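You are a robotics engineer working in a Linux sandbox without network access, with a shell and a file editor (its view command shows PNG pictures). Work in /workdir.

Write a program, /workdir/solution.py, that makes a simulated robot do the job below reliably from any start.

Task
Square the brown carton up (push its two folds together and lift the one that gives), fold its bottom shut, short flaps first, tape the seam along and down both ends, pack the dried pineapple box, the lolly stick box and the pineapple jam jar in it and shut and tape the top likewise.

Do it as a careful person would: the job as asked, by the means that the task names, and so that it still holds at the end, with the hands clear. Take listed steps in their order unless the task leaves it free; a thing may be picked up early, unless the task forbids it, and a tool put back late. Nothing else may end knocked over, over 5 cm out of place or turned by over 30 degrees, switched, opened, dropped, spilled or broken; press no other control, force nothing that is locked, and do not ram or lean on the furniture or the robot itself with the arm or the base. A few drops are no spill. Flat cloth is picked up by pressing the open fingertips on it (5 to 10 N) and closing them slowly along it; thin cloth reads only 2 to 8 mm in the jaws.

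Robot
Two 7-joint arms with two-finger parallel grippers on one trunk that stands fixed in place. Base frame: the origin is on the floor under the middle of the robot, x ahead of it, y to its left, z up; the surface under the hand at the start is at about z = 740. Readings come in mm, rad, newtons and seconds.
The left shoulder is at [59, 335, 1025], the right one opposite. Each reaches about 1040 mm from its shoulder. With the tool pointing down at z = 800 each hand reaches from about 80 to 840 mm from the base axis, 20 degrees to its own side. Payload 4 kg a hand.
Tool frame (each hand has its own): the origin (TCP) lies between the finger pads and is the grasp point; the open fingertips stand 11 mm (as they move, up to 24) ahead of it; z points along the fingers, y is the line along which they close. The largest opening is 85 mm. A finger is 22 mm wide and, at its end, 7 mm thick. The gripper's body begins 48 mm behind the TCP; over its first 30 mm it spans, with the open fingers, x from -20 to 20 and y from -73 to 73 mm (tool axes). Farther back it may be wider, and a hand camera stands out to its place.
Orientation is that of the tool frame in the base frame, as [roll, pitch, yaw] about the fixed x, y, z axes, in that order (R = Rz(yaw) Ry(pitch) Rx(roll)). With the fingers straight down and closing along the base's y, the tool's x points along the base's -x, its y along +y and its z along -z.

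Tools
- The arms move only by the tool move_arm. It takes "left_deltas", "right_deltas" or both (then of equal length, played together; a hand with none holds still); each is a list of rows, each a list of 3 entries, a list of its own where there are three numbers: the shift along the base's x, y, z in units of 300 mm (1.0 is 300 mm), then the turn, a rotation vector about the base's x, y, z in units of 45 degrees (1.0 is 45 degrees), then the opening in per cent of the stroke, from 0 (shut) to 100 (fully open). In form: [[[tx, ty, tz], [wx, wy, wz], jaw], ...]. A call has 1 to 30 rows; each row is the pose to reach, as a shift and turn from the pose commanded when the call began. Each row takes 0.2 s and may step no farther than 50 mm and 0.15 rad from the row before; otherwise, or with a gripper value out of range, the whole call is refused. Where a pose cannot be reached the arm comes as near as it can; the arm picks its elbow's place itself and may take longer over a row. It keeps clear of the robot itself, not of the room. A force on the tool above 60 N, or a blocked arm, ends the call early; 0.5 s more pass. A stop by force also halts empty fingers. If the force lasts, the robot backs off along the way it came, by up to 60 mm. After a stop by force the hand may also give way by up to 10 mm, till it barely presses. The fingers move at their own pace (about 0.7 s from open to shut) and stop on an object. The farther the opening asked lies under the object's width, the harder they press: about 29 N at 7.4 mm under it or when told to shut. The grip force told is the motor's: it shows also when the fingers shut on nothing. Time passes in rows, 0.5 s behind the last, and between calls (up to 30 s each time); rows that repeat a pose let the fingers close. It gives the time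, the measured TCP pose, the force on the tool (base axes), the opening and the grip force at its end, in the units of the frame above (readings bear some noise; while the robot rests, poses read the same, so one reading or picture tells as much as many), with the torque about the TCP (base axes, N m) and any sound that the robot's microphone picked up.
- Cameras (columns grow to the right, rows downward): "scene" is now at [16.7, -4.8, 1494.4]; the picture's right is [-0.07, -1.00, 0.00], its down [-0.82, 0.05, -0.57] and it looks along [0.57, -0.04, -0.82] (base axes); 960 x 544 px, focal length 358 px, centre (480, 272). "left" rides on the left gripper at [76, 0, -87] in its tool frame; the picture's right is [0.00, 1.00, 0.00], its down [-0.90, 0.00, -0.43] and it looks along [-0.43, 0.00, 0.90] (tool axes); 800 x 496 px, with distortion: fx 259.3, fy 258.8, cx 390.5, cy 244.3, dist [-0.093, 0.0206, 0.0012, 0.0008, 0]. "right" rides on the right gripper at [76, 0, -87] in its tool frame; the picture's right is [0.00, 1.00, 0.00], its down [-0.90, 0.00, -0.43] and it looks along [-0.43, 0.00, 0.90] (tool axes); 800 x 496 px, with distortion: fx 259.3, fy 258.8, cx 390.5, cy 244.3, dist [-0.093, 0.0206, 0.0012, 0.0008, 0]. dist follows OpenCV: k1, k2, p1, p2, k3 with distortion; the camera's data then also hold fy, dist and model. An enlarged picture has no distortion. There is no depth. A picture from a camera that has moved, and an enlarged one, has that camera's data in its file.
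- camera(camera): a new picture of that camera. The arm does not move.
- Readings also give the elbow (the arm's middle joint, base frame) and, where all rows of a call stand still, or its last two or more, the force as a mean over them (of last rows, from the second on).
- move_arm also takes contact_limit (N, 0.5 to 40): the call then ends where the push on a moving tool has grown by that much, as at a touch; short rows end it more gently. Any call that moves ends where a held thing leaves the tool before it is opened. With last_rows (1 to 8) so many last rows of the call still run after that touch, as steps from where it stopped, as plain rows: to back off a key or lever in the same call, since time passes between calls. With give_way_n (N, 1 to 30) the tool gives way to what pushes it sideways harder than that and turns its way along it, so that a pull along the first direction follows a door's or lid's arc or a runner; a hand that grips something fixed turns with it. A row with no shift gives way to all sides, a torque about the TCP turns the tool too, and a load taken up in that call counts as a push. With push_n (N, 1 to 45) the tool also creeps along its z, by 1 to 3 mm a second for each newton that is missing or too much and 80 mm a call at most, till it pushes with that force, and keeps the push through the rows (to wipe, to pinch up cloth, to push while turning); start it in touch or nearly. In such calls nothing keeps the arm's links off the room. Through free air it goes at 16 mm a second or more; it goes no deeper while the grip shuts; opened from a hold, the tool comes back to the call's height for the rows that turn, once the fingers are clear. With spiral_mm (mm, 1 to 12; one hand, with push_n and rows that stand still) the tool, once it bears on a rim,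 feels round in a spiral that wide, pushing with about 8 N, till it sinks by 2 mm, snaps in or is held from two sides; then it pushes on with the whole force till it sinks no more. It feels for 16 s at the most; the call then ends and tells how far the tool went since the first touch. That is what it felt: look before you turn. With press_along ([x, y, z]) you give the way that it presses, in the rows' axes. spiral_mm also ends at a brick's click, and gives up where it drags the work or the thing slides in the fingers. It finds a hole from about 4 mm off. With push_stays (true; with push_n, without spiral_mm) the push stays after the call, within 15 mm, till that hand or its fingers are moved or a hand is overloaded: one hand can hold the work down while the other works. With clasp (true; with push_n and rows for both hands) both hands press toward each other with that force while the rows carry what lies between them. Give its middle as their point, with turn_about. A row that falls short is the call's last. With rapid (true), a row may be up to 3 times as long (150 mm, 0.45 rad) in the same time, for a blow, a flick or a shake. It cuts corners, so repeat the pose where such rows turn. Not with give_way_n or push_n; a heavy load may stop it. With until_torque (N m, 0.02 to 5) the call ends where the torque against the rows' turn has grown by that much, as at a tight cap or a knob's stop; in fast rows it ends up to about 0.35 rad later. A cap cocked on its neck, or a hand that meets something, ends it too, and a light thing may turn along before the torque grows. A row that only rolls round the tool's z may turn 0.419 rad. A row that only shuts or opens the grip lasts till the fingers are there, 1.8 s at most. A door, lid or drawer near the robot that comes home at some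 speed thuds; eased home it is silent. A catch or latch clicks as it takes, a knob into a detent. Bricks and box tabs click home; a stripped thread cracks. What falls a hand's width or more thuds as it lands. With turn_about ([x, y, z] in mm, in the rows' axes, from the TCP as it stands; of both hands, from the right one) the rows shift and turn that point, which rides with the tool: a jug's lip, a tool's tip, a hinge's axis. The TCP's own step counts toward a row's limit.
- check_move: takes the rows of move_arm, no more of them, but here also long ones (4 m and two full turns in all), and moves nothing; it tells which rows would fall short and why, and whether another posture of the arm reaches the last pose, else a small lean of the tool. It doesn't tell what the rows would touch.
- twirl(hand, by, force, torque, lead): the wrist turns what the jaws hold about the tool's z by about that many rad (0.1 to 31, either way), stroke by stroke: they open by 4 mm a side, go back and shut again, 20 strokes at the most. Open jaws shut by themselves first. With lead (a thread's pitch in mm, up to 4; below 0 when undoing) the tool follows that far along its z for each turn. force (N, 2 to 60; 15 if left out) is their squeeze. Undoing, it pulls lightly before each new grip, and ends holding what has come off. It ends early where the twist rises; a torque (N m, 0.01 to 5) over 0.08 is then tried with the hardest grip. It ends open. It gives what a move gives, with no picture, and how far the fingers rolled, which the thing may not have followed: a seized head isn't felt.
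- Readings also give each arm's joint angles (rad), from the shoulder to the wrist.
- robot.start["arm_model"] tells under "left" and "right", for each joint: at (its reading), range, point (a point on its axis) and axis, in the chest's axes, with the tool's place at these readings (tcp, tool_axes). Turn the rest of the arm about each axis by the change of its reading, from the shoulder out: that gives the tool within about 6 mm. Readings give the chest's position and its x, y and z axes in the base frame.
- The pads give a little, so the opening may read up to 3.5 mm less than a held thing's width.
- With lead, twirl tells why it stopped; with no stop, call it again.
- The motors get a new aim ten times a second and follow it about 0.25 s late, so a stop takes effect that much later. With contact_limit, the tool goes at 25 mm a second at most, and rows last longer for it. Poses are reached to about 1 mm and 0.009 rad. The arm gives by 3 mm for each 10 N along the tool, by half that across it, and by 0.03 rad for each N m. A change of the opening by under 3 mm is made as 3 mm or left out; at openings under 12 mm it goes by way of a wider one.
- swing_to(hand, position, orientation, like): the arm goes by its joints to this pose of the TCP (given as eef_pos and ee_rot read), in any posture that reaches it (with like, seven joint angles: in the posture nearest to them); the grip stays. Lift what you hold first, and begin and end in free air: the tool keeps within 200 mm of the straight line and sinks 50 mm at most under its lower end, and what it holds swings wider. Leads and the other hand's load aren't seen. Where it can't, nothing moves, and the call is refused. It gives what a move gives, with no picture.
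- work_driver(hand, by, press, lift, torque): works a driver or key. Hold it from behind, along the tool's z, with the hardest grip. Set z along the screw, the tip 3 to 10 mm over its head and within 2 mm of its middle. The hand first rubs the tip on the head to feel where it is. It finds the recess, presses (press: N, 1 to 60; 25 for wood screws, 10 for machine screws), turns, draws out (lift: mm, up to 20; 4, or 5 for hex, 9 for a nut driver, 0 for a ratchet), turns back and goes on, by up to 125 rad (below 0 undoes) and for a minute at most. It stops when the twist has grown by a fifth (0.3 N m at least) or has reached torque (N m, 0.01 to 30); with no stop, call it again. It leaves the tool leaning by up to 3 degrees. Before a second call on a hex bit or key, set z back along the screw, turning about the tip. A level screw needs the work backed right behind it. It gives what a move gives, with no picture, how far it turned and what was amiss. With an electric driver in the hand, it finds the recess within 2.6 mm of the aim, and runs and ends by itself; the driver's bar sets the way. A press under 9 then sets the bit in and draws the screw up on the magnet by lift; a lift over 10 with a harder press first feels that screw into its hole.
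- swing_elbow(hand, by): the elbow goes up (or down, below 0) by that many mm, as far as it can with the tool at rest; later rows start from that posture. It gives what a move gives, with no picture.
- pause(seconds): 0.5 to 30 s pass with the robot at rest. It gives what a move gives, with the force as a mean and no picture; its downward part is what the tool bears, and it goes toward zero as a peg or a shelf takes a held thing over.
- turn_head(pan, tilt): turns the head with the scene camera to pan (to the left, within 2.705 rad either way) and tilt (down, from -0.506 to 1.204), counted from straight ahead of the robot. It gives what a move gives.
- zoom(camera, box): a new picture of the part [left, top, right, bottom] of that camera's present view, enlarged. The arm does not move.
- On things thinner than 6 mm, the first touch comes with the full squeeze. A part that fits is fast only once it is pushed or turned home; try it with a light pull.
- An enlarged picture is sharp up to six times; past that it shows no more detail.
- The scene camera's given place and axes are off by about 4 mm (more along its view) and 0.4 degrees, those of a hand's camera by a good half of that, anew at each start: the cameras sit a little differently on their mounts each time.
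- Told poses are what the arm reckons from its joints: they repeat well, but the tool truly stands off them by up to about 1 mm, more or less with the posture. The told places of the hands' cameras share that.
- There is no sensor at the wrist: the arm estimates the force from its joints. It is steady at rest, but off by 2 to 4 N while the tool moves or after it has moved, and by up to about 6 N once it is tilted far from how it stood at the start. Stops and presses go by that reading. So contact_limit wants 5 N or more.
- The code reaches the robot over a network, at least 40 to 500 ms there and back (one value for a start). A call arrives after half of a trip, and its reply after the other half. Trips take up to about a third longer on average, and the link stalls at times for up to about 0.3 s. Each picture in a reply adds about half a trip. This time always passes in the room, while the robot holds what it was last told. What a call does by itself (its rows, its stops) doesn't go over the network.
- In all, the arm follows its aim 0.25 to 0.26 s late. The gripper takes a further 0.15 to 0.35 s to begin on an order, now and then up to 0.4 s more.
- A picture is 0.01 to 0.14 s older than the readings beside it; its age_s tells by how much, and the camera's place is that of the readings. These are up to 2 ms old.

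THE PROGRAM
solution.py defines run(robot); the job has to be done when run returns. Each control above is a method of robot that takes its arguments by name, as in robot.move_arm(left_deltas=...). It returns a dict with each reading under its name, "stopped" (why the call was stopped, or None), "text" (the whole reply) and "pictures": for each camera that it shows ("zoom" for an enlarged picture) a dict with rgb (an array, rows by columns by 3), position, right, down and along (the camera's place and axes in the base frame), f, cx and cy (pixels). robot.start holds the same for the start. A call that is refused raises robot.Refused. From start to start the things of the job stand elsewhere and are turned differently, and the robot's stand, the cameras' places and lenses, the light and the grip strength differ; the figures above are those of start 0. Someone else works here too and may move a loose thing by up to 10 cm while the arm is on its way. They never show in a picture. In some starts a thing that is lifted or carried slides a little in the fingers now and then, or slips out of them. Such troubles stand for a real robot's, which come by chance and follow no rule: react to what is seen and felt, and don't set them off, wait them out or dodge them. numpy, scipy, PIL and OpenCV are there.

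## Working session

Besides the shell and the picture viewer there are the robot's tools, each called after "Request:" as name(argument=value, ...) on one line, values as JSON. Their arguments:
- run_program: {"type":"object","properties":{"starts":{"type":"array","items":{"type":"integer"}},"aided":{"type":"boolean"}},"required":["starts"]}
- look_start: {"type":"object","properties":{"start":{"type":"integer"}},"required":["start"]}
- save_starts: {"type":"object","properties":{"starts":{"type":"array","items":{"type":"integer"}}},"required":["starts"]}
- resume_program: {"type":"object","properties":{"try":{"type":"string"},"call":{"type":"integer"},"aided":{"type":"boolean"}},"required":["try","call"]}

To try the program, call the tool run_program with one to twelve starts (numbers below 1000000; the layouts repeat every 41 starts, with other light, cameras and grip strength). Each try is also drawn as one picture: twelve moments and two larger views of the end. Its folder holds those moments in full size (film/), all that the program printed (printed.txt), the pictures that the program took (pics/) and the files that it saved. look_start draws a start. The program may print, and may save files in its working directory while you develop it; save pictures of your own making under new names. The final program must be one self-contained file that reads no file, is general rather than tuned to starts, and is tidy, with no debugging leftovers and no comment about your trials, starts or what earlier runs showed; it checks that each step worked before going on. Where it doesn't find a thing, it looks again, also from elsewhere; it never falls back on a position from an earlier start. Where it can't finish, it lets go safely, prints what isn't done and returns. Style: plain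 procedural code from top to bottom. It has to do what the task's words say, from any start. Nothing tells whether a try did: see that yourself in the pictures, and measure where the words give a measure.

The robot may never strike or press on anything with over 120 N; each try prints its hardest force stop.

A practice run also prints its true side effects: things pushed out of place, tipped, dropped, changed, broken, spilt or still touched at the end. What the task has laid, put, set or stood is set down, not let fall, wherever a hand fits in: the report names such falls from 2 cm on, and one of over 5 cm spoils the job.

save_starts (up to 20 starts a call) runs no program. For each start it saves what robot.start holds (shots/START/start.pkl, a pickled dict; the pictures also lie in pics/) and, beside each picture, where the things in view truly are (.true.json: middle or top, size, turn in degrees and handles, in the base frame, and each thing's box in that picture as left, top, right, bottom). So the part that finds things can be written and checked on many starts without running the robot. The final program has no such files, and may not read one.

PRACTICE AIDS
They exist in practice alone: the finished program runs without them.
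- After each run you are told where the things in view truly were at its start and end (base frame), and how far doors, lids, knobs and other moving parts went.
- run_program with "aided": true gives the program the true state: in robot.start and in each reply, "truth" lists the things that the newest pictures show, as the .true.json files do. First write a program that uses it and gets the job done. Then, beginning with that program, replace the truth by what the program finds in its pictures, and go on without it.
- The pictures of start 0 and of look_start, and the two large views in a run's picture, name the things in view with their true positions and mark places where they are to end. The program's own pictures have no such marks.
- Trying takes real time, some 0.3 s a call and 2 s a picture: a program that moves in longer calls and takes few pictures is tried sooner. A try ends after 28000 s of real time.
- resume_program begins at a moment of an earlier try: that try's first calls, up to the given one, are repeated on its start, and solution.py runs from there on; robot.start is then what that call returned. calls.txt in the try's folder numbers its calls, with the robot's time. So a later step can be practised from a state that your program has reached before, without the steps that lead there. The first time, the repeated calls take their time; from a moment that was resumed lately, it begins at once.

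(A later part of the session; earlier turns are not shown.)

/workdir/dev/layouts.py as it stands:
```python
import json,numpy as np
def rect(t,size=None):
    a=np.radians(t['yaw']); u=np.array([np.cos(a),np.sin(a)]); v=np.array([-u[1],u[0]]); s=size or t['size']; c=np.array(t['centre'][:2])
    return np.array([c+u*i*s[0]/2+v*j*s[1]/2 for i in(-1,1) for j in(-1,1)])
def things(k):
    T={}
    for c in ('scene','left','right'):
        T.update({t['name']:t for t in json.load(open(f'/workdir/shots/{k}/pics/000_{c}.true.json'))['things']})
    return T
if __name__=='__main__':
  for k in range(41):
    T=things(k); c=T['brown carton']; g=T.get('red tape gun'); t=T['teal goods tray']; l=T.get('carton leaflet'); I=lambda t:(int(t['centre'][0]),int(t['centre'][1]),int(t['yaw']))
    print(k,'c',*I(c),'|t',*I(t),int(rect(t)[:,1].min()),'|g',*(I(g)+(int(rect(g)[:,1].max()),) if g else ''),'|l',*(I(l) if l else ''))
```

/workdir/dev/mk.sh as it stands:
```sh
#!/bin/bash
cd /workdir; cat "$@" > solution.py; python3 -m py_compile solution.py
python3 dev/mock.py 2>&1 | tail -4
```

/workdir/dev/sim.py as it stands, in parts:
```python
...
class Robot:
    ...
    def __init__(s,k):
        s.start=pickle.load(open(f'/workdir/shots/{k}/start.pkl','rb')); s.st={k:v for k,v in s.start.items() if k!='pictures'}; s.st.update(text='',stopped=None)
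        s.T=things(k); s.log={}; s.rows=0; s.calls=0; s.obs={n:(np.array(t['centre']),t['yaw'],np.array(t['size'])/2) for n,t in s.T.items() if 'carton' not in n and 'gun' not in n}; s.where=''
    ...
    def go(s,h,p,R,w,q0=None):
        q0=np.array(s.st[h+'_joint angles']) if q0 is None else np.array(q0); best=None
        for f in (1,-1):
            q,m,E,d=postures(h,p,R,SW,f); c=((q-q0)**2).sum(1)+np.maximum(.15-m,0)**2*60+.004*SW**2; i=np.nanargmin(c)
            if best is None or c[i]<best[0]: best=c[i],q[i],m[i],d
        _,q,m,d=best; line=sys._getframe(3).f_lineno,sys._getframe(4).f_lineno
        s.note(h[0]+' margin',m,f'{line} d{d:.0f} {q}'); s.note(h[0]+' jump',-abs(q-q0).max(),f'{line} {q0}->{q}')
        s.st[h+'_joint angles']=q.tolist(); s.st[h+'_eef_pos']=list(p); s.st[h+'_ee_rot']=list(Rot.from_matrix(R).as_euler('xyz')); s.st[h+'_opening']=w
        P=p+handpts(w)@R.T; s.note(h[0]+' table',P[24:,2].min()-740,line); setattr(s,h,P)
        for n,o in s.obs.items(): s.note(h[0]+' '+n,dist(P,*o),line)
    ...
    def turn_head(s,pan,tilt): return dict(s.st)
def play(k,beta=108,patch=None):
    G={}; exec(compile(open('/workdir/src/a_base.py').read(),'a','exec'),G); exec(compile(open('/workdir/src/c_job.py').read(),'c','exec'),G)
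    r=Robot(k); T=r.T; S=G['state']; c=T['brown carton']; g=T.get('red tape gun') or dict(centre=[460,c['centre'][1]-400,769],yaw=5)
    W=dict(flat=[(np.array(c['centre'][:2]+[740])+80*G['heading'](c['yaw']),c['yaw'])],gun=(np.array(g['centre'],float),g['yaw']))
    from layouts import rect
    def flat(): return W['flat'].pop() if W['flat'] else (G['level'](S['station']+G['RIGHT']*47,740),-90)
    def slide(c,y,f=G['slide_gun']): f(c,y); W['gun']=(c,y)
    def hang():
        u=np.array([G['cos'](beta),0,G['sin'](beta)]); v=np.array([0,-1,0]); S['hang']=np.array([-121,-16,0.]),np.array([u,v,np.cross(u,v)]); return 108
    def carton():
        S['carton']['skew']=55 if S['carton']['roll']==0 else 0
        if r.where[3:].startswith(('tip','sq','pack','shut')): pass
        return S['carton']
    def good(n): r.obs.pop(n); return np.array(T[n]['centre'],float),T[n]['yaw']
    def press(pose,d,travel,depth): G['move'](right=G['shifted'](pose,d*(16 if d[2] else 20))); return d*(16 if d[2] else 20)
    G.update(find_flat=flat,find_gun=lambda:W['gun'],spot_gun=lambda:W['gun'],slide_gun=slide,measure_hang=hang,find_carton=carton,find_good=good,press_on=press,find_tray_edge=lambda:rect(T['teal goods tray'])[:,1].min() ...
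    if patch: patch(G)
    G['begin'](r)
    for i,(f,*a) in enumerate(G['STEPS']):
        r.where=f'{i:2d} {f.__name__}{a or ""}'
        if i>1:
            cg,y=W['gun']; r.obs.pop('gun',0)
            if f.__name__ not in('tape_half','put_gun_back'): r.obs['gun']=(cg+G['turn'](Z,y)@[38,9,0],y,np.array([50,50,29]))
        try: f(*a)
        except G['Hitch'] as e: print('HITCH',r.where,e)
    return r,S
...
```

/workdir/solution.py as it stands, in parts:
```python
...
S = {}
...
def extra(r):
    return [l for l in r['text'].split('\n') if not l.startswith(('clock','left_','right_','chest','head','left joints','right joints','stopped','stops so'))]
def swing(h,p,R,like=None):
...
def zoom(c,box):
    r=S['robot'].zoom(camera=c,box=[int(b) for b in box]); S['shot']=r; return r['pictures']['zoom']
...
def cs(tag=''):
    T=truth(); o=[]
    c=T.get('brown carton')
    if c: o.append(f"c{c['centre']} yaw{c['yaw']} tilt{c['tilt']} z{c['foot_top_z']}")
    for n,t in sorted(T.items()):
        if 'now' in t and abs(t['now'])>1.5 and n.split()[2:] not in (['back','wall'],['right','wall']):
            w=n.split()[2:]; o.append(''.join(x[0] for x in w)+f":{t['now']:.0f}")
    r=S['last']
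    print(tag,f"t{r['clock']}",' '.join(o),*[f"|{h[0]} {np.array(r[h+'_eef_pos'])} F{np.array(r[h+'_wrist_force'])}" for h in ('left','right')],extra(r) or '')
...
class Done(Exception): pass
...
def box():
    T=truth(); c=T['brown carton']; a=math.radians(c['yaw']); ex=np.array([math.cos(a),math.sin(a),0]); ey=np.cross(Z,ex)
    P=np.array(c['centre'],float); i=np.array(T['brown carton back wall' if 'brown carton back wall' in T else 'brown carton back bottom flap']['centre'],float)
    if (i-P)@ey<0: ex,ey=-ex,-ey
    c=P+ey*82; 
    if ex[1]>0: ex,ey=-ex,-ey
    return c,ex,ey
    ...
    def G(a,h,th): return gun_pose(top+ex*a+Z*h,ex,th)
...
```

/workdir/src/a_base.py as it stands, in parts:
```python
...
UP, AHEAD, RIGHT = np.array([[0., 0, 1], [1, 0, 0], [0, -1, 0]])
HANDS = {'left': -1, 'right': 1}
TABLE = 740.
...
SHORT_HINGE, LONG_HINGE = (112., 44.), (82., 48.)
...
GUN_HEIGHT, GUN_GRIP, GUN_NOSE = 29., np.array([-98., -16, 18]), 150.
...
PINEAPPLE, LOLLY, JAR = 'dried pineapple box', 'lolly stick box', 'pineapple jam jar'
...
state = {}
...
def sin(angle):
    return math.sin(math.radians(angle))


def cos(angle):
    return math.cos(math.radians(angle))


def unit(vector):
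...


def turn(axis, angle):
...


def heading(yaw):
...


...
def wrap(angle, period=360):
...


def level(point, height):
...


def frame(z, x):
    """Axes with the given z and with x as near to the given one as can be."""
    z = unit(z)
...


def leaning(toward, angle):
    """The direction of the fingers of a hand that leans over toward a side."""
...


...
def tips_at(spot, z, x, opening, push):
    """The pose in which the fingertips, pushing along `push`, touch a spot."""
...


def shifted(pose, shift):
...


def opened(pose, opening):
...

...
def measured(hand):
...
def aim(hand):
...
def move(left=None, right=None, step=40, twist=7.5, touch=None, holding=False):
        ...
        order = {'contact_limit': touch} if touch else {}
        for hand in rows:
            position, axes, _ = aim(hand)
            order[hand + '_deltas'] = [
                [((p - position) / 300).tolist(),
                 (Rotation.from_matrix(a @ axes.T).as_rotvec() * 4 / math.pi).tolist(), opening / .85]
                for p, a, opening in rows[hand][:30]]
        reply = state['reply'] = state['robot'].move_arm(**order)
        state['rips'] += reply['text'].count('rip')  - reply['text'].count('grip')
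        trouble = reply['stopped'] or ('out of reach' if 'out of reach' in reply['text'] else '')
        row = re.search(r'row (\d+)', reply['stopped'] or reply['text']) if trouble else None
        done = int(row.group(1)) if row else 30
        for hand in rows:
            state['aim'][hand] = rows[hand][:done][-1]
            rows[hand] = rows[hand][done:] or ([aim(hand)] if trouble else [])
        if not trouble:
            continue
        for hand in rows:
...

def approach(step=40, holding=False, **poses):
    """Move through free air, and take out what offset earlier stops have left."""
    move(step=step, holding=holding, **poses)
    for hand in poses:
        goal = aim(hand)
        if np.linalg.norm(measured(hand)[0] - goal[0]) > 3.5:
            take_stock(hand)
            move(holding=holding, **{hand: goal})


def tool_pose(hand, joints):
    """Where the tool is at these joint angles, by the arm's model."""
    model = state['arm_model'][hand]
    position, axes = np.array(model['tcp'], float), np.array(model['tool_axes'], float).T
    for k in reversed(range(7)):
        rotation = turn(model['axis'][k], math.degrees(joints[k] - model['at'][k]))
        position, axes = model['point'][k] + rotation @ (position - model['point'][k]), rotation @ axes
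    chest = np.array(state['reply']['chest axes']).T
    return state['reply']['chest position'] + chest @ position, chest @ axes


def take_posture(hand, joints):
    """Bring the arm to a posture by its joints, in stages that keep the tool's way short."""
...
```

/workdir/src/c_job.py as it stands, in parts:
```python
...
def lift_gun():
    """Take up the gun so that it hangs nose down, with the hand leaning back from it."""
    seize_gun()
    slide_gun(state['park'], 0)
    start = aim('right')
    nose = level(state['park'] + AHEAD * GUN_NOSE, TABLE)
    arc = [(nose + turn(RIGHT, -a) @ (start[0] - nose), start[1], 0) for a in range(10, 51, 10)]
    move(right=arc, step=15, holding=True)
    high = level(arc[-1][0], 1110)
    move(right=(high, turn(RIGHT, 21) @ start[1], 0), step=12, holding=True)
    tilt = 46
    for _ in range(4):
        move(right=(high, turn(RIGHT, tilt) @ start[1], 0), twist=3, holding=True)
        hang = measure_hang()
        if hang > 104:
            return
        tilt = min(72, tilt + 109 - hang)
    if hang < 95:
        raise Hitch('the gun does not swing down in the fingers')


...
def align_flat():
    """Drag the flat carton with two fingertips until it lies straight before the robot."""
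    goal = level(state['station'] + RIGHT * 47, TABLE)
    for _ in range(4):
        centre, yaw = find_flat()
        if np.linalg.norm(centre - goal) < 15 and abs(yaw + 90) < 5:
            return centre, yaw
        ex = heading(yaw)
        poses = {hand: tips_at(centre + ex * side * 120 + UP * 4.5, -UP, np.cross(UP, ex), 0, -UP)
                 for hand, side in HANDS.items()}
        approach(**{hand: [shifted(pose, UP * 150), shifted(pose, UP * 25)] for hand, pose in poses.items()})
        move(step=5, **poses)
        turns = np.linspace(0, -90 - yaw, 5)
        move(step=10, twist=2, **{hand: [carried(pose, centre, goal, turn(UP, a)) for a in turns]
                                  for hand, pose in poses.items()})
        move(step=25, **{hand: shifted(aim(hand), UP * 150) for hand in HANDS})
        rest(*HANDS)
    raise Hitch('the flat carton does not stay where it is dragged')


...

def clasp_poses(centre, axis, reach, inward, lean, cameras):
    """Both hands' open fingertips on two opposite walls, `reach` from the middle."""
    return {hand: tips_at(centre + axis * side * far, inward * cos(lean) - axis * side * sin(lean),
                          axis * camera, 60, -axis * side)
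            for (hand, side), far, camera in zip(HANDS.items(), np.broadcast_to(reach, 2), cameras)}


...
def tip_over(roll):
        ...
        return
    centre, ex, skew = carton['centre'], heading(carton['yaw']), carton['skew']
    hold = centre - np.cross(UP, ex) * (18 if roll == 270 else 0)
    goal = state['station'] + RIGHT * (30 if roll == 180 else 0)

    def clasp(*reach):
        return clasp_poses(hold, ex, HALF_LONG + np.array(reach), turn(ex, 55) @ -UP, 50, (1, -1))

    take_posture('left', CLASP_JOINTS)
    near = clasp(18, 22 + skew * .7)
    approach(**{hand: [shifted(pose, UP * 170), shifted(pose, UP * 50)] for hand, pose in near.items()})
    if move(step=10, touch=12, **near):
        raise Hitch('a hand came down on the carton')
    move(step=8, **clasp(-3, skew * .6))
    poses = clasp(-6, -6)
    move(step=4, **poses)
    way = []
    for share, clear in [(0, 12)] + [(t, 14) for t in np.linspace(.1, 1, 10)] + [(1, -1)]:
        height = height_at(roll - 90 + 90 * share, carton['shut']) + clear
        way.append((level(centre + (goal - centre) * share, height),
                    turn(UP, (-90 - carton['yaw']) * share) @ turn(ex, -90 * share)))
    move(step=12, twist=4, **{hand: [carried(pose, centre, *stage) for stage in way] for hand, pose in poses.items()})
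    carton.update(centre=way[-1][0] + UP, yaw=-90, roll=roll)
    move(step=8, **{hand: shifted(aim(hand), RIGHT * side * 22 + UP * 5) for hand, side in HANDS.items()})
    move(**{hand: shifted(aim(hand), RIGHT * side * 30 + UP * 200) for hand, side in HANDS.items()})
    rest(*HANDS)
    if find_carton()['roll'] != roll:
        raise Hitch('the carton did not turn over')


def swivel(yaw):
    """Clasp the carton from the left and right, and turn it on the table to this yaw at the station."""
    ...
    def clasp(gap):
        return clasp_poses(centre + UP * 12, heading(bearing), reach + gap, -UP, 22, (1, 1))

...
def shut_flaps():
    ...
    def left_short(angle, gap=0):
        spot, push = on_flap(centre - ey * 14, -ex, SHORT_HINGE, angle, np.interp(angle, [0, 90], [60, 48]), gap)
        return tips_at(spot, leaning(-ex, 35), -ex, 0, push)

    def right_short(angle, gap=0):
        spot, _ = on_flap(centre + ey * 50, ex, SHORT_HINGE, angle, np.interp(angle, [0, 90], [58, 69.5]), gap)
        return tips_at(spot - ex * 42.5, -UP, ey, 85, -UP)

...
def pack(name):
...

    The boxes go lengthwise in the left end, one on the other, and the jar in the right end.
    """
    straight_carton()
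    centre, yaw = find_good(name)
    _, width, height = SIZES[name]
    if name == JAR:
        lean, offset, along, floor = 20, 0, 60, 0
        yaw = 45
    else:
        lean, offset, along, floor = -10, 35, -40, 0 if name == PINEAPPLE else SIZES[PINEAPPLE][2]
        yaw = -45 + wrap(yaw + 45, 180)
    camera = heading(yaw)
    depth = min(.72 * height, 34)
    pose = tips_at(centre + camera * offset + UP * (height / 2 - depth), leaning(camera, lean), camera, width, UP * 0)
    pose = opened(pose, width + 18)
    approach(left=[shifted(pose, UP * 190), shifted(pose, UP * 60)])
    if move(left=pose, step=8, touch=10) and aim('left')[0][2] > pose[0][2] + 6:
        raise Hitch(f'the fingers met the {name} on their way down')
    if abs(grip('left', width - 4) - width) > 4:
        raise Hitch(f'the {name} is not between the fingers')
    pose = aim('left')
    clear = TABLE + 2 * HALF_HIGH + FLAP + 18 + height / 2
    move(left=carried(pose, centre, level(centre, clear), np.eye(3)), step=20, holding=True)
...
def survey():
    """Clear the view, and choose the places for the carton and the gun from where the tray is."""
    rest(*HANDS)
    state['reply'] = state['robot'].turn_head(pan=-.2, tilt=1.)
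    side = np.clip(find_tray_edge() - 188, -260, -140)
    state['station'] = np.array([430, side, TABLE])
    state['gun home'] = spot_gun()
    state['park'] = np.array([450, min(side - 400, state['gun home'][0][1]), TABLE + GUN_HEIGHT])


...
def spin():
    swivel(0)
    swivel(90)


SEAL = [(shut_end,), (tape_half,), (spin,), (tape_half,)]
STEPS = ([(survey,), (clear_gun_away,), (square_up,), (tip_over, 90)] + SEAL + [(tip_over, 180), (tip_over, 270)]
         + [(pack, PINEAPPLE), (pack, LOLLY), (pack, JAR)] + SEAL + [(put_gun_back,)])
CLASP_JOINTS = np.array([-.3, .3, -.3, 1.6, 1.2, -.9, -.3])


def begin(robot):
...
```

```bash
cd /workdir && python3 - <<'E'
p='src/c_job.py'; s=open(p).read()
def rep(a,b):
    global s
    assert s.count(a)==1,(a,s.count(a)); s=s.replace(a,b)
rep('''def clasp_poses(centre, axis, reach, inward, lean, cameras):
    """Both hands' open fingertips on two opposite walls, `reach` from the middle."""
    return {hand: tips_at(centre + axis * side * far, inward * cos(lean) - axis * side * sin(lean),
                          axis * camera, 60, -axis * side)
            for (hand, side), far, camera in zip(HANDS.items(), np.broadcast_to(reach, 2), cameras)}
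''','''def clasp_poses(centre, axis, reaches, inward, leans, cameras):
    """Both hands' open fingertips on two opposite walls; the cameras stand out to one side."""
    return {hand: tips_at(centre + axis * side * reach, inward * cos(lean) - axis * side * sin(lean),
                          axis * cameras, 60, -axis * side)
            for (hand, side), reach, lean in zip(HANDS.items(), reaches, leans)}
''')
rep("turn(ex, 55) @ -UP, 50, (1, -1))","turn(ex, 46) @ -UP, (32, 52), -1)")
rep("    take_posture('left', CLASP_JOINTS)\n","")
rep("CLASP_JOINTS = np.array([-.3, .3, -.3, 1.6, 1.2, -.9, -.3])\n","")
rep("reach + gap, -UP, 22, (1, 1))","[reach + gap] * 2, -UP, (22, 22), 1)")
rep("- 188, -260, -140)","- 188, -256, -200)")
rep("state['station'] + RIGHT * 47, TABLE)","state['station'] + RIGHT * 47 + AHEAD * 10, TABLE)")
rep("""    tilt = 46
""","""    tilt = 54
""")
rep("if hang > 104:","if hang > 109:"); rep("tilt + 109 - hang","tilt + 114 - hang")
rep("centre - ey * 14, -ex, SHORT_HINGE, angle, np.interp(angle, [0, 90], [60, 48]), gap)\n        return tips_at(spot, leaning(-ex, 35)","centre - ey * 14, -ex, SHORT_HINGE, angle, np.interp(angle, [0, 90], [60, 44]), gap)\n        return tips_at(spot, leaning(-ex, 42)")
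rep("centre + ey * 50, ex","centre + ey * 53, ex")
rep("        yaw = 45\n","        yaw = 90\n")
rep("depth = min(.72 * height, 34)","depth = 34 if name == JAR else 22")
rep("opened(pose, width + 18)","opened(pose, width + 16)")
rep("""    swivel(0)
    swivel(90)
""","""    swivel(0)
    if state['carton']['shut'] == 2:
        state['station'][1] = max(state['station'][1], state['gun home'][0][1] + 235)
    swivel(90)
""")
rep("approach(**{hand: [shifted(pose, UP * 170), shifted(pose, UP * 50)] for hand, pose in near.items()})","approach(**{hand: [shifted(pose, UP * 130), shifted(pose, UP * 50)] for hand, pose in near.items()})")
rep("RIGHT * side * 30 + UP * 200)","RIGHT * side * 30 + UP * 140)")
open(p,'w').write(s)
p='src/a_base.py'; s=open(p).read()
rep("        state['rips'] += reply['text'].count('rip')  - reply['text'].count('grip')\n","")
open(p,'w').write(s)
p='dev/sim.py'; s=open(p).read()
rep("G['level'](S['station']+G['RIGHT']*47,740)","G['level'](S['station']+G['RIGHT']*47+[10,0,0],740)")
rep("-abs(q-q0).max()","-abs(q-q0)[3:].max()"); rep("beta=108","beta=112"); rep("return 108","return beta")
open(p,'w').write(s)
E
cat > dev/tap.py <<'E'


# ================= development shim (never in the final program)
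import pickle, json, sys, traceback
np.set_printoptions(precision=1, suppress=True, linewidth=250)
DEV = dict(T={}, n=0, log=open('log.txt', 'w'), fresh=[])
def say(*a): print(*a); print(*a, file=DEV['log'])
def note(*a): print(*a, file=DEV['log']); DEV['log'].flush()
def true_box():
    T = DEV['T']; f = T['brown carton']; F = np.array(f['centre'], float); b = T.get('brown carton back wall')
    ex = heading(f['yaw']); phi = 180 - b['now']; a = np.array(b['axis']); B = np.array(b['centre'], float)
    return (F + B) / 2, f['yaw'], phi, a
def status():
    T = DEV['T']; o = []
    if 'brown carton back wall' in T:
        c, yaw, phi, a = true_box(); o.append(f"C{c} y{yaw:.0f} t{T['brown carton']['tilt']} p{phi:.0f}")
    for n, t in sorted(T.items()):
        if 'flap' in n and abs(t['now']) > 2.5: o.append(''.join(x[0] for x in n.split()[2:4]) + f"{t['now']:.0f}")
    return ' '.join(o)
class Tap:
    def __init__(s, r): s.r = r; s.start = r.start; s.Refused = r.Refused; s.keep(r.start)
    def keep(s, r):
        DEV['T'].update({t['name']: t for t in r.get('truth', [])}); DEV['fresh'] = [t['name'] for t in r.get('truth', [])]
    def __getattr__(s, name):
        def call(**k):
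            where = [f'{f.name}:{f.lineno}' for f in traceback.extract_stack()[:-1] if f.filename.endswith('solution.py') and f.name not in ('move', 'run', 'approach', 'grip', 'photo')][-2:]
            DEV['n'] += 1
            try: r = getattr(s.r, name)(**k)
            except s.Refused as e: note(DEV['n'], name, *where, 'REFUSED', e); raise
            s.keep(r)
            if name in ('camera', 'zoom'):
                json.dump(dict(truth=r.get('truth'), all=DEV['T'], where=where, carton={k: np.array(v).tolist() for k, v in state.get('carton', {}).items()}, reply={k: v for k, v in state['reply'].items() if k not in ('pictures', 'truth', 'text', 'arm_model')}), open(f"t{DEV['n']:03d}.json", 'w'))
                note(DEV['n'], name, k.get('camera'), *where); return r
            extra = [l[:170] for l in r['text'].split('\n') if not l.startswith(('clock', 'left_', 'right_', 'chest', 'head', 'left joints', 'right joints', 'stops so'))]
            hs = [h for h in HANDS if h + '_deltas' in k or k.get('hand') == h]
            note(DEV['n'], f"t{r['clock']:.0f}", name[:5], where[-1], status(), *[f"|{h[0]} {np.round(r[h + '_eef_pos']).astype(int)} F{np.round(r[h + '_wrist_force']).astype(int)} o{r[h + '_opening']:.0f} q{np.array(r[h + '_joint angles'])}".replace('  ', ' ').replace('[ ', '[') for h in hs], *extra)
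            return r
        return call
def dev_begin(robot):
    tap = Tap(robot)
    if SAVED:
        saved = pickle.loads(bytes.fromhex(SAVED)); DEV['T'] = {**saved.pop('T'), **DEV['T']}; DEV['n'] = saved.pop('n'); state.update(saved); state['robot'] = tap
    else: begin(tap)
def dev_save(k):
    pickle.dump({**{a: b for a, b in state.items() if a != 'robot'}, 'reply': {a: b for a, b in state['reply'].items() if a != 'pictures'}, 'T': DEV['T'], 'n': DEV['n']}, open(f'state{k}.pkl', 'wb'))
def run(robot):
    dev_begin(robot)
    for k, (step, *arguments) in list(enumerate(STEPS))[FIRST:LAST + 1]:
        dev_save(k); say(f"== {k} {step.__name__} {arguments or ''} call {DEV['n']} t{state['reply']['clock']:.0f}", status())
        try: step(*arguments)
        except Hitch as e: say('HITCH', e); state['robot'].camera(camera='scene'); return
    dev_save(k + 1); say('== end', DEV['n'], state['reply']['clock'], status())
E
cat > dev/aid.py <<'E'


# ================= truth in place of vision (development only)
def shot(c): return state['robot'].camera(camera=c)['pictures'][c]
def zoom_on(P, half, c='scene'):
    p = state.get('view') or shot('scene'); state['view'] = {k: v for k, v in p.items() if k != 'rgb'}; d = np.asarray(P, float) - p['position']; z = d @ np.array(p['along'])
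    u, v, h = p['cx'] + p['f'] * (d @ np.array(p['right'])) / z, p['cy'] + p['f'] * (d @ np.array(p['down'])) / z, p['f'] * half / z
    state['robot'].zoom(camera=c, box=[int(max(u - h, 0)), int(max(v - h * .7, 0)), int(min(u + h, 960)), int(min(v + h * .7, 544))])
def look_from_above(hand, spot, height=300, yaw=0):
    axes = turn(UP, yaw) @ frame(-UP, AHEAD); view = axes @ [-.43, 0, .903]
    approach(**{hand: (spot - view * height / .903 - axes @ [76, 0, -87], axes, aim(hand)[2])}); shot(hand)
def find_tray_edge():
    shot('scene'); t = DEV['T']['teal goods tray']
    return t['centre'][1] - 90 * abs(sin(t['yaw'])) - 130 * abs(cos(t['yaw']))
def spot_gun():
    if 'park' in state: zoom_on(DEV['T']['red tape gun']['centre'], 170)
    g = DEV['T']['red tape gun']; return level(g['centre'], TABLE + GUN_HEIGHT), g['yaw']
def find_gun():
    c, y = spot_gun(); look_from_above('right', c - AHEAD * 40, 330)
    g = DEV['T']['red tape gun']; note('gun', g, 'red tape gun' in DEV['fresh']); return level(g['centre'], TABLE + GUN_HEIGHT), g['yaw']
def measure_hang():
    shot('right'); g = DEV['T']['red tape gun']; p, R = measured('right'); c = np.array(g['centre']); v = -R[:, 1]
    d = unit(c - np.array(g['handles'][0])); w = unit(np.cross(d, v)); u = turn(w, -10.) @ d; G = np.column_stack([u, np.cross(w, u), w])
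    state['hang'] = G.T @ (p - c), G.T @ R; b = math.degrees(math.atan2(u @ R[:, 2], u @ R[:, 0]))
    say('hang', round(b, 1), state['hang'][0], round(math.degrees(math.asin(u @ v)), 1), 'red tape gun' in DEV['fresh'], state['reply']['right_grip_force']); return b
def find_flat():
    zoom_on(state['station'] + RIGHT * 30, 380); c = DEV['T']['brown carton']; return level(c['centre'] + 80 * heading(c['yaw']), TABLE), c['yaw']
def find_carton():
    k = state['carton']; zoom_on(level(k['centre'], 860), 270); c, yaw, phi, a = true_box()
    k.update(centre=c, yaw=k['yaw'] + wrap(yaw - k['yaw'], 180), skew=160 * cos(phi) if k['roll'] == 0 else 0); return k
def find_good(name):
    zoom_on(DEV['T'][name]['centre'], 200); look_from_above('left', np.array(DEV['T'][name]['centre']), 280); t = DEV['T'][name]; return np.array(t['centre']), t['yaw']
E
cat > dev/build.py <<'E'
"build.py MODE FIRST LAST [TRY]: MODE aid = truth, see = vision + log, final"
import sys,glob,pickle,py_compile
mode=sys.argv[1]; R=lambda p:open('/workdir/'+p).read()
s=R('src/a_base.py')+(R('src/b_see.py') if mode!='aid' else '')+R('src/c_job.py')
if mode!='final':
    first,last=int(sys.argv[2]),int(sys.argv[3]); saved=''
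    if len(sys.argv)>4:
        d=glob.glob(f'/workdir/runs/{int(sys.argv[4]):03d}_*')[0]; b=open(f'{d}/state{first}.pkl','rb').read(); saved=b.hex(); print('resume',d.split('/')[-1],'call',pickle.loads(b)['n'])
    s+=R('dev/tap.py')+(R('dev/aid.py') if mode=='aid' else R('dev/cmp.py'))+f'\nFIRST,LAST={first},{last}\nSAVED="{saved}"\n'
open('/workdir/solution.py','w').write(s); py_compile.compile('/workdir/solution.py',doraise=True)
E
python3 dev/sim.py 34 23 27 2>&1 | cut -c1-170; python3 dev/build.py aid 0 4; python3 -m pyflakes solution.py 2>&1 | head
```

```text
layout 34 [ 430. -256.  740.] calls 281 time 789.9
    3 tip_over[90] l jump -0.69 (228, 76) [ 0.93  0.64 -0.06  1.84 -0.73 -0.09 -1.64]->[ 0.94  0.62 -0.    1.82 -1.42  0.02 -0.97]
    3 tip_over[90] r margin 0.06 (231, 76) d625 [-0.98  1.06 -0.94  1.12 -0.1   1.98  1.23]
    4 shut_end r margin 0.05 (314, 415) d686 [-0.25  0.8  -0.26  0.74 -0.18  2.    0.05]
    4 shut_end hands 13.38 306
    6 spin r margin 0.06 (258, 420) d697 [ 0.11  0.88 -0.04  0.65 -0.02  1.98 -0.15]
    8 tip_over[180] r margin 0.05 (231, 76) d635 [-1.03  1.19 -1.04  1.07  0.05  1.99  1.22]
    8 tip_over[180] l swing z -10.49 
    9 tip_over[270] r margin 0.04 (195, 217) d356 [-0.84  0.3   0.21  2.17 -1.06  1.22  3.01]
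   10 pack['dried pineapple box'] l pineapple jam jar -2.48 (384, 76)
   11 pack['lolly stick box'] l teal goods tray -0.97 (185, 386)
   13 shut_end hands 13.38 306
layout 23 [ 430. -142.  740.] calls 281 time 794.1
    4 shut_end r margin 0.1 (314, 415) d681 [-0.15  0.77 -0.22  0.78 -0.23  1.95 -0.02]
    4 shut_end hands 13.38 306
    6 spin r margin 0.03 (258, 420) d705 [ 0.2   0.92 -0.04  0.58 -0.06  2.02 -0.24]
    8 tip_over[180] l swing z -28.61 
    9 tip_over[270] l jump -0.82 (195, 217) [ 0.61  0.09  0.    2.29 -1.46  0.16 -0.3 ]->[ 1.06  0.15  0.39  2.31 -2.28  0.18  0.38]
   10 pack['dried pineapple box'] l pineapple jam jar -2.48 (384, 76)
   11 pack['lolly stick box'] l teal goods tray -0.97 (185, 386)
   13 shut_end hands 13.38 306
layout 27 [ 430. -200.  740.] calls 281 time 782.5
    0 survey l swing z -0.57 
    4 shut_end r margin 0.1 (314, 415) d681 [-0.15  0.77 -0.22  0.78 -0.23  1.95 -0.02]
    4 shut_end hands 13.38 306
    6 spin r margin 0.03 (258, 420) d705 [ 0.2   0.92 -0.04  0.58 -0.06  2.02 -0.24]
    8 tip_over[180] l swing z -28.48 
    9 tip_over[270] l jump -0.82 (195, 217) [ 0.61  0.09  0.    2.29 -1.46  0.16 -0.3 ]->[ 1.06  0.15  0.39  2.31 -2.28  0.18  0.38]
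   10 pack['dried pineapple box'] l pineapple jam jar -2.48 (384, 76)
   11 pack['lolly stick box'] l teal goods tray -0.97 (185, 386)
   13 shut_end hands 13.38 306
python3.13: No module named pyflakes
```

Request:
run_program(starts=[34,40], aided=true)

```text
start 34: the program ran to its end; ended at 196 s after 68 calls; force stops 1, the hardest at 62 N; side effects: order carton left bottom is still touched; order carton back bottom is still touched; picture: runs/040_start34/film.png
truly, at the start (base frame, mm): brown carton middle [469.0, -222.0, 742.0], turned -97.0 degrees; dried pineapple box middle [499.0, 65.0, 764.0], turned -152.0 degrees; brown carton inside top [427.0, -216.0, 823.0], turned -97.0 degrees; lolly stick box middle [460.0, 140.0, 759.0], turned -152.0 degrees; pineapple jam jar middle [536.0, -6.0, 774.0], turned -152.0 degrees; brown carton back top flap middle [536.0, -392.0, 751.0], turned to 0.0 degrees (shut 90.0, open 0.0); brown carton back wall middle [448.0, -380.0, 751.0], turned to 178.0 degrees (shut 90.0, open 0.0); brown carton back bottom flap middle [360.0, -369.0, 751.0], turned to 0.0 degrees (shut 90.0, open 0.0); red tape gun middle [493.0, -583.0, 769.0], turned 18.0 degrees; brown carton front top flap middle [557.0, -233.0, 742.0], turned to 0.0 degrees (shut 90.0, open 0.0); brown carton left top flap middle [557.0, -203.0, 748.0], turned to 0.0 degrees (shut 90.0, open 0.0); teal goods tray middle [497.0, 69.0, 745.0], turned -152.0 degrees; brown carton left wall middle [473.0, -192.0, 748.0], turned to 2.0 degrees (shut 90.0, open 0.0); brown carton front bottom flap middle [381.0, -210.0, 742.0], turned to 0.0 degrees (shut 90.0, open 0.0); brown carton left bottom flap middle [389.0, -181.0, 748.0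], turned to 0.0 degrees (shut 90.0, open 0.0); carton leaflet middle [815.0, -276.0, 873.0], turned -96.0 degrees
truly, at the end (base frame, mm): brown carton middle [325.0, -270.0, 869.0], turned -78.0 degrees; dried pineapple box middle [499.0, 65.0, 764.0], turned -152.0 degrees; brown carton inside top [405.0, -253.0, 910.0], turned -78.0 degrees; lolly stick box middle [460.0, 140.0, 759.0], turned -152.0 degrees; pineapple jam jar middle [536.0, -6.0, 774.0], turned -152.0 degrees; brown carton left bottom flap middle [392.0, -180.0, 913.0], turned to 89.5 degrees (shut 90.0, open 0.0); brown carton back bottom flap middle [481.0, -230.0, 956.0], turned to 5.0 degrees (shut 90.0, open 0.0); brown carton left wall middle [381.0, -141.0, 868.0], turned to 92.3 degrees (shut 90.0, open 0.0); brown carton back wall middle [484.0, -230.0, 867.0], turned to 87.7 degrees (shut 90.0, open 0.0); brown carton right bottom flap middle [420.0, -328.0, 937.0], turned to 52.0 degrees (shut 90.0, open 0.0); brown carton front bottom flap middle [317.0, -272.0, 957.0], turned to -12.9 degrees (shut 90.0, open 0.0); brown carton left top flap middle [380.0, -142.0, 783.0], turned to 1.3 degrees (shut 90.0, open 0.0); brown carton right wall middle [428.0, -360.0, 868.0], turned to 92.3 degrees (shut 90.0, open 0.0); brown carton back top flap middle [492.0, -228.0, 779.0], turned to -13.4 degrees (shut 90.0, open 0.0); brown carton front top flap middle [325.0, -270.0, 780.0], turned to 0.8 degrees (shut 90.0, open 0.0); brown carton right top flap middle [427.0, -361.0, 783.0], turned to -1.2 degrees (shut 90.0, open 0.0)
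truly, parts that move: brown carton back top flap turns from 90 (shut) to 0 (open) degrees: 0 at the start, -20.9 to 0 on the way, -13.4 at the end; brown carton back wall turns from 90 (shut) to 0 (open) degrees: 178 at the start, 49.5 to 178 on the way, 87.7 at the end; brown carton back bottom flap turns from 90 (shut) to 0 (open) degrees: 0 at the start, -26.3 to 5 on the way, 5 at the end; brown carton front top flap turns from 90 (shut) to 0 (open) degrees: 0 at the start, 0 to 5 on the way, 0.8 at the end; brown carton left top flap turns from 90 (shut) to 0 (open) degrees: 0 at the start, 0 to 1.3 on the way, 1.3 at the end; brown carton left wall turns from 90 (shut) to 0 (open) degrees: 2 at the start, 2 to 130.5 on the way, 92.3 at the end; brown carton front bottom flap turns from 90 (shut) to 0 (open) degrees: 0 at the start, -31.3 to 0 on the way, -12.9 at the end; brown carton left bottom flap turns from 90 (shut) to 0 (open) degrees: 0 at the start, 0 to 89.5 on the way, 89.5 at the end
== 0 survey  call 0 t0 C[ 458.5 -301.   746.5] y-97 t0 p2
== 1 clear_gun_away  call 8 t22 C[ 458.5 -301.   746.5] y-97 t0 p2
== 2 square_up  call 20 t43 C[ 458.5 -301.   746.5] y-97 t0 p2
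== 3 tip_over [90] call 41 t116 C[ 439.  -348.   822.5] y-91 t0 p81
== 4 shut_end  call 57 t155 C[ 429.5 -256.   869. ] y-90 t90 p90
HITCH stopped in row 12 (right hand): the force on the tool passed its limit at 62 N (the readings are from after the stop)

start 40: the program ran to its end; ended at 209 s after 70 calls; force stops 0; side effects: none; picture: runs/040_start40/film.png
truly, at the start (base frame, mm): brown carton middle [392.0, -122.0, 742.0], turned -51.0 degrees; dried pineapple box middle [513.0, 178.0, 764.0], turned 63.0 degrees; brown carton inside top [359.0, -148.0, 823.0], turned -51.0 degrees; lolly stick box middle [589.0, 140.0, 759.0], turned 63.0 degrees; pineapple jam jar middle [442.0, 214.0, 774.0], turned 63.0 degrees; brown carton back wall middle [491.0, -247.0, 751.0], turned to 178.0 degrees (shut 90.0, open 0.0); brown carton back bottom flap middle [422.0, -302.0, 751.0], turned to 0.0 degrees (shut 90.0, open 0.0); teal goods tray middle [518.0, 176.0, 745.0], turned 63.0 degrees; brown carton back top flap middle [561.0, -191.0, 751.0], turned to 0.0 degrees (shut 90.0, open 0.0); brown carton left top flap middle [439.0, -45.0, 748.0], turned to 0.0 degrees (shut 90.0, open 0.0); brown carton front bottom flap middle [322.0, -177.0, 742.0], turned to 0.0 degrees (shut 90.0, open 0.0); carton leaflet middle [764.0, -257.0, 873.0], turned -77.0 degrees; brown carton left wall middle [373.0, -98.0, 748.0], turned to 2.0 degrees (shut 90.0, open 0.0); brown carton left bottom flap middle [306.0, -151.0, 748.0], turned to 0.0 degrees (shut 90.0, open 0.0); brown carton front top flap middle [461.0, -66.0, 742.0], turned to 0.0 degrees (shut 90.0, open 0.0); red tape gun middle [432.0, -537.0, 769.0], turned 24.0 degrees
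truly, at the end (base frame, mm): brown carton middle [285.0, -166.0, 869.0], turned -113.0 degrees; dried pineapple box middle [513.0, 178.0, 764.0], turned 63.0 degrees; brown carton inside top [360.0, -198.0, 911.0], turned -113.0 degrees; lolly stick box middle [589.0, 140.0, 759.0], turned 63.0 degrees; pineapple jam jar middle [442.0, 214.0, 774.0], turned 63.0 degrees; brown carton back bottom flap middle [432.0, -237.0, 958.0], turned to 0.3 degrees (shut 90.0, open 0.0); brown carton right bottom flap middle [329.0, -274.0, 937.0], turned to 54.9 degrees (shut 90.0, open 0.0); brown carton right wall middle [314.0, -304.0, 869.0], turned to 87.3 degrees (shut 90.0, open 0.0); brown carton back wall middle [432.0, -237.0, 869.0], turned to 92.7 degrees (shut 90.0, open 0.0); brown carton front bottom flap middle [284.0, -165.0, 958.0], turned to -1.4 degrees (shut 90.0, open 0.0); brown carton left bottom flap middle [389.0, -129.0, 937.0], turned to 54.7 degrees (shut 90.0, open 0.0); red tape gun middle [450.0, -598.0, 769.0], turned 0.0 degrees; brown carton right top flap middle [314.0, -304.0, 784.0], turned to -0.0 degrees (shut 90.0, open 0.0); brown carton back top flap middle [432.0, -238.0, 780.0], turned to -0.4 degrees (shut 90.0, open 0.0); brown carton left wall middle [403.0, -99.0, 869.0], turned to 87.3 degrees (shut 90.0, open 0.0)
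truly, parts that move: brown carton back wall turns from 90 (shut) to 0 (open) degrees: 178 at the start, 49.6 to 178 on the way, 92.7 at the end; brown carton back bottom flap turns from 90 (shut) to 0 (open) degrees: 0 at the start, -13.9 to 2.2 on the way, 0.3 at the end; brown carton back top flap turns from 90 (shut) to 0 (open) degrees: 0 at the start, -1.5 to 1.3 on the way, -0.4 at the end; brown carton left top flap turns from 90 (shut) to 0 (open) degrees: 0 at the start, 0 to 0 on the way, -0 at the end; brown carton front bottom flap turns from 90 (shut) to 0 (open) degrees: 0 at the start, -6.6 to 0 on the way, -1.4 at the end; brown carton left wall turns from 90 (shut) to 0 (open) degrees: 2 at the start, 2 to 130.4 on the way, 87.3 at the end; brown carton left bottom flap turns from 90 (shut) to 0 (open) degrees: 0 at the start, 0 to 92.7 on the way, 54.7 at the end; brown carton front top flap turns from 90 (shut) to 0 (open) degrees: 0 at the start, 0 to 2.1 on the way, 1.7 at the end
== 0 survey  call 0 t0 C[ 441.5 -184.5  746.5] y-51 t0 p2
== 1 clear_gun_away  call 8 t21 C[ 441.5 -184.5  746.5] y-51 t0 p2
== 2 square_up  call 20 t40 C[ 441.5 -184.5  746.5] y-51 t0 p2
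== 3 tip_over [90] call 41 t112 C[ 442.  -290.   822.5] y-90 t0 p80
== 4 shut_end  call 56 t150 C[ 429.5 -200.   869. ] y-90 t90 p90
== end 70 209.4 C[ 358.5 -201.5  869. ] y-113 t90 p87 lb55 rb55
```

```bash
cd /workdir; cat > dev/lg.sh <<'E'
#!/bin/bash
# lg.sh TRY FROM TO [q]
f=$(ls -d /workdir/runs/$(printf %03d $1)_*)/log.txt
awk -v a=$2 -v b=$3 '($1+0>=a && $1+0<=b){p=1} ($1+0>b){p=0} p' $f | { if [ "$4" = q ]; then cat; else sed -E 's/ q\[[^]]*\]//g'; fi; } | sed -E 's/\[ +/[/g; s/  +/ /g; s/\. / /g' | cut -c1-${W:-230}
E
chmod +x dev/lg.sh; dev/lg.sh 40 8 68 | grep -v swing; dev/lg.sh 41 56 70
```

```text
8 camera scene find_tray_edge:745 shot:736
== 1 clear_gun_away call 8 t21 C[441.5 -184.5 746.5] y-51 t0 p2
9 camera scene zoom_on:738 shot:736
10 zoom scene spot_gun:748 zoom_on:740
11 zoom scene spot_gun:748 zoom_on:740
12 t23 move_ look_from_above:743 C[441.5 -184.5 746.5] y-51 t0 p2 |r [473 -537 1011] F[0 0 0] o85
13 camera right look_from_above:743 shot:736
gun {'name': 'red tape gun', 'centre': [432.0, -537.0, 769.0], 'size': [307.0, 125.0, 58.0], 'yaw': 24.0, 'tilt': 0, 'foot_top_z': [740.0, 798.0], 'handles': [[354.0, -592.0, 769.0]]} True
14 t26 move_ seize_gun:255 C[441.5 -184.5 746.5] y-51 t0 p2 |r [348 -591 857] F[0 0 1] o60
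15 t29 move_ seize_gun:256 C[441.5 -184.5 746.5] y-51 t0 p2 |r [349 -591 786] F[1 0 0] o60
16 t31 move_ seize_gun:258 C[441.5 -184.5 746.5] y-51 t0 p2 |r [348 -591 787] F[0 -1 2] o22
17 t34 move_ slide_gun:269 C[441.5 -184.5 746.5] y-51 t0 p2 |r [352 -616 786] F[0 1 0] o22
18 t35 move_ leave_gun:273 C[441.5 -184.5 746.5] y-51 t0 p2 |r [352 -616 787] F[0 -1 2] o60
19 t37 move_ leave_gun:274 C[441.5 -184.5 746.5] y-51 t0 p2 |r [352 -616 988] F[-2 2 -1] o60
20 t40 move_ rest:237 C[441.5 -184.5 746.5] y-51 t0 p2 |r [440 -446 1102] F[0 1 1] o60
== 2 square_up call 20 t40 C[441.5 -184.5 746.5] y-51 t0 p2
21 zoom scene find_flat:759 zoom_on:740
22 t45 move_ align_flat:358 C[441.5 -184.5 746.5] y-51 t0 p2 |l [366 -92 793] F[0 -1 0] o0 |r [518 -278 793] F[1 0 0] o0
23 t46 move_ align_flat:359 C[441.5 -184.5 746.5] y-51 t0 p2 |l [366 -92 773] F[-3 1 11] o0 |r [518 -278 776] F[-5 -2 17] o0
24 t52 move_ align_flat:361 C[444 -247 746.5] y-89 t0 p2 |l [441 -129 774] F[-2 0 10] o0 |r [446 -368 776] F[5 0 17] o0
25 t54 move_ align_flat:363 C[441.5 -246 746.5] y-90 t0 p2 |l [440 -127 918] F[-1 0 -1] o0 |r [440 -368 919] F[0 0 -1] o0
26 t59 move_ rest:237 C[441.5 -246 746.5] y-90 t0 p2 |l [440 445 1102] F[-1 -1 1] o0 |r [440 -446 1103] F[0 0 1] o0
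27 zoom scene find_flat:759 zoom_on:740
28 t67 move_ square_up:412 C[441.5 -246 746.5] y-90 t0 p2 |l [442 -35 781] F[-2 0 -1] o0 |r [442 -404 780] F[0 0 -1] o85
29 t68 move_ square_up:414 C[441.5 -246 746.5] y-90 t0 p2 |l [441 -35 765] F[-1 -2 0] o0 |r [442 -405 765] F[-1 0 1] o85
30 t72 move_ open_through:408 C[443 -244 762.] y-90 t0 p13 |l [443 -46 766] F[-2 21 7] o0 |r [444 -391 794] F[-1 -19 3] o86
31 t76 move_ open_through:408 C[442 -253.5 792.5] y-90 t0 p37 |l [442 -68 765] F[0 5 0] o0 |r [443 -387 860] F[0 -4 2] o85
32 t81 move_ open_through:408 C[441 -250 827.5] y-90 t4 p110 |l [441 -138 766] F[-2 1 -1] o0 |r [442 -339 907] F[1 0 4] o46
33 t85 move_ square_up:421 C[441 -249 820.5] y-90 t0 p106 |l [441 -35 1066] F[-2 1 0] o0
34 t88 move_ square_up:423 C[442 -225.5 804.5] y-90 t0 p130 |r [442 -284 882] F[-1 2 3] o45
35 t92 pause wait:190 C[442 -225.5 804.5] y-90 t0 p130
36 t96 move_ square_up:426 C[442 -290 822.5] y-90 t0 p80 |r [442 -390 961] F[1 0 1] o45
37 t100 move_ square_up:427 C[442 -290 822.5] y-90 t0 p80 |r [443 -469 1101] F[-1 0 1] o60
38 t103 move_ rest:237 C[442 -290 822.5] y-90 t0 p80 |r [440 -446 1103] F[0 1 0] o60
== 3 tip_over [90] call 41 t112 C[442 -290 822.5] y-90 t0 p80
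42 zoom scene find_carton:761 zoom_on:740
43 t117 move_ tip_over:458 C[442 -290 822.5] y-90 t0 p80 |l [434 -140 880] F[-2 -1 -2] o60 |r [440 -467 874] F[-2 0 3] o60
44 t121 move_ tip_over:459 C[442 -290 822.5] y-90 t0 p80 |l [434 -140 831] F[-1 1 -1] o60 |r [440 -467 824] F[-1 -1 2] o60
45 t122 move_ tip_over:461 C[442 -299.5 820.5] y-90 t0 p74 |l [435 -160 831] F[-2 0 1] o60 |r [440 -442 824] F[0 -1 -1] o60
46 t124 move_ tip_over:463 C[444 -291 823.5] y-90 t0 p90 |l [437 -158 831] F[-2 8 0] o61 |r [441 -426 825] F[1 -10 3] o61
47 t131 move_ tip_over:469 C[431.5 -206 889.5] y-90 t85 p89 |l [440 -74 899] F[-2 10 -2] o61 |r [433 -341 892] F[0 -12 0] o60
48 t132 move_ tip_over:469 C[430.5 -199.5 869 ] y-90 t90 p90 |l [439 -67 876] F[-4 10 0] o61 |r [432 -334 872] F[0 -12 7] o61
49 t134 move_ tip_over:471 C[429.5 -200 869 ] y-90 t90 p90 |l [438 -51 882] F[-3 0 -1] o60 |r [432 -352 875] F[1 0 1] o60
50 t136 move_ tip_over:472 C[429.5 -200 869 ] y-90 t90 p90 |l [437 -22 1022] F[-4 -1 -2] o60 |r [432 -381 1015] F[0 -1 1] o60
51 t139 move_ rest:237 C[429.5 -200 869 ] y-90 t90 p90 |r [440 -447 1103] F[0 3 -2] o60
56 zoom scene find_carton:761 zoom_on:740
== 4 shut_end call 56 t150 C[429.5 -200 869 ] y-90 t90 p90
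57 zoom scene find_carton:761 zoom_on:740
58 t156 move_ shut_flaps:543 C[429.5 -200 869 ] y-90 t90 p90 |l [415 -47 984] F[-2 -1 -1] o0 |r [482 -286 982] F[-1 -2 0] o85
59 t160 move_ shut_flaps:546 C[432.5 -214.5 869 ] y-82 t90 p99 bb-14 fb-7 lb62 rb46 |l [418 -126 955] F[-3 5 26] o0 |r [484 -226 970] F[4 -8 3] o85
60 t162 move_ shut_flaps:547 C[435.5 -209.5 869 ] y-79 t90 p92 lb92 rb92 |r [484 -199 923] F[2 -1 8] o85
61 t167 move_ shut_flaps:549 C[434.5 -209.5 869 ] y-79 t90 p92 lb92 rb92 |l [346 -131 1035] F[-3 -1 -1] o0
62 t173 move_ shut_flaps:551 C[435 -209.5 869 ] y-79 t90 p92 lb92 rb93 |l [419 -131 975] F[-2 0 -1] o0
63 t176 move_ shut_flaps:552 C[430.5 -209 869 ] y-77 t90 p90 lb93 rb93 |l [348 -137 994] F[-1 -1 -1] o0
64 t180 move_ shut_flaps:553 C[430.5 -209 869 ] y-77 t90 p90 lb93 rb93 |l [409 -136 939] F[-1 0 0] o0
65 t184 move_ shut_flaps:555 C[430.5 -210 869 ] y-77 t90 p90 lb88 rb55 |r [546 -267 994] F[0 -1 -1] o0
66 t189 move_ shut_flaps:556 C[366.5 -194.5 869 ] y-115 t90 p92 lb88 rb55 |r [450 -264 941] F[4 -1 4] o0
67 t199 pause wait:190 C[366.5 -194.5 869 ] y-115 t90 p92 lb88 rb55
68 t203 move_ shut_flaps:558 C[358.5 -201.5 869 ] y-113 t90 p87 lb55 rb55 |l [362 -139 1108] F[-1 1 -2] o0 |r [496 -261 1107] F[1 -1 1] o0awk: warning: command line argument `/workdir/runs/040_start34' is a directory: skipped
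ls: cannot access '/workdir/runs/041_*': No such file or directory
awk: fatal: cannot open file `/log.txt' for reading: No such file or directory
```

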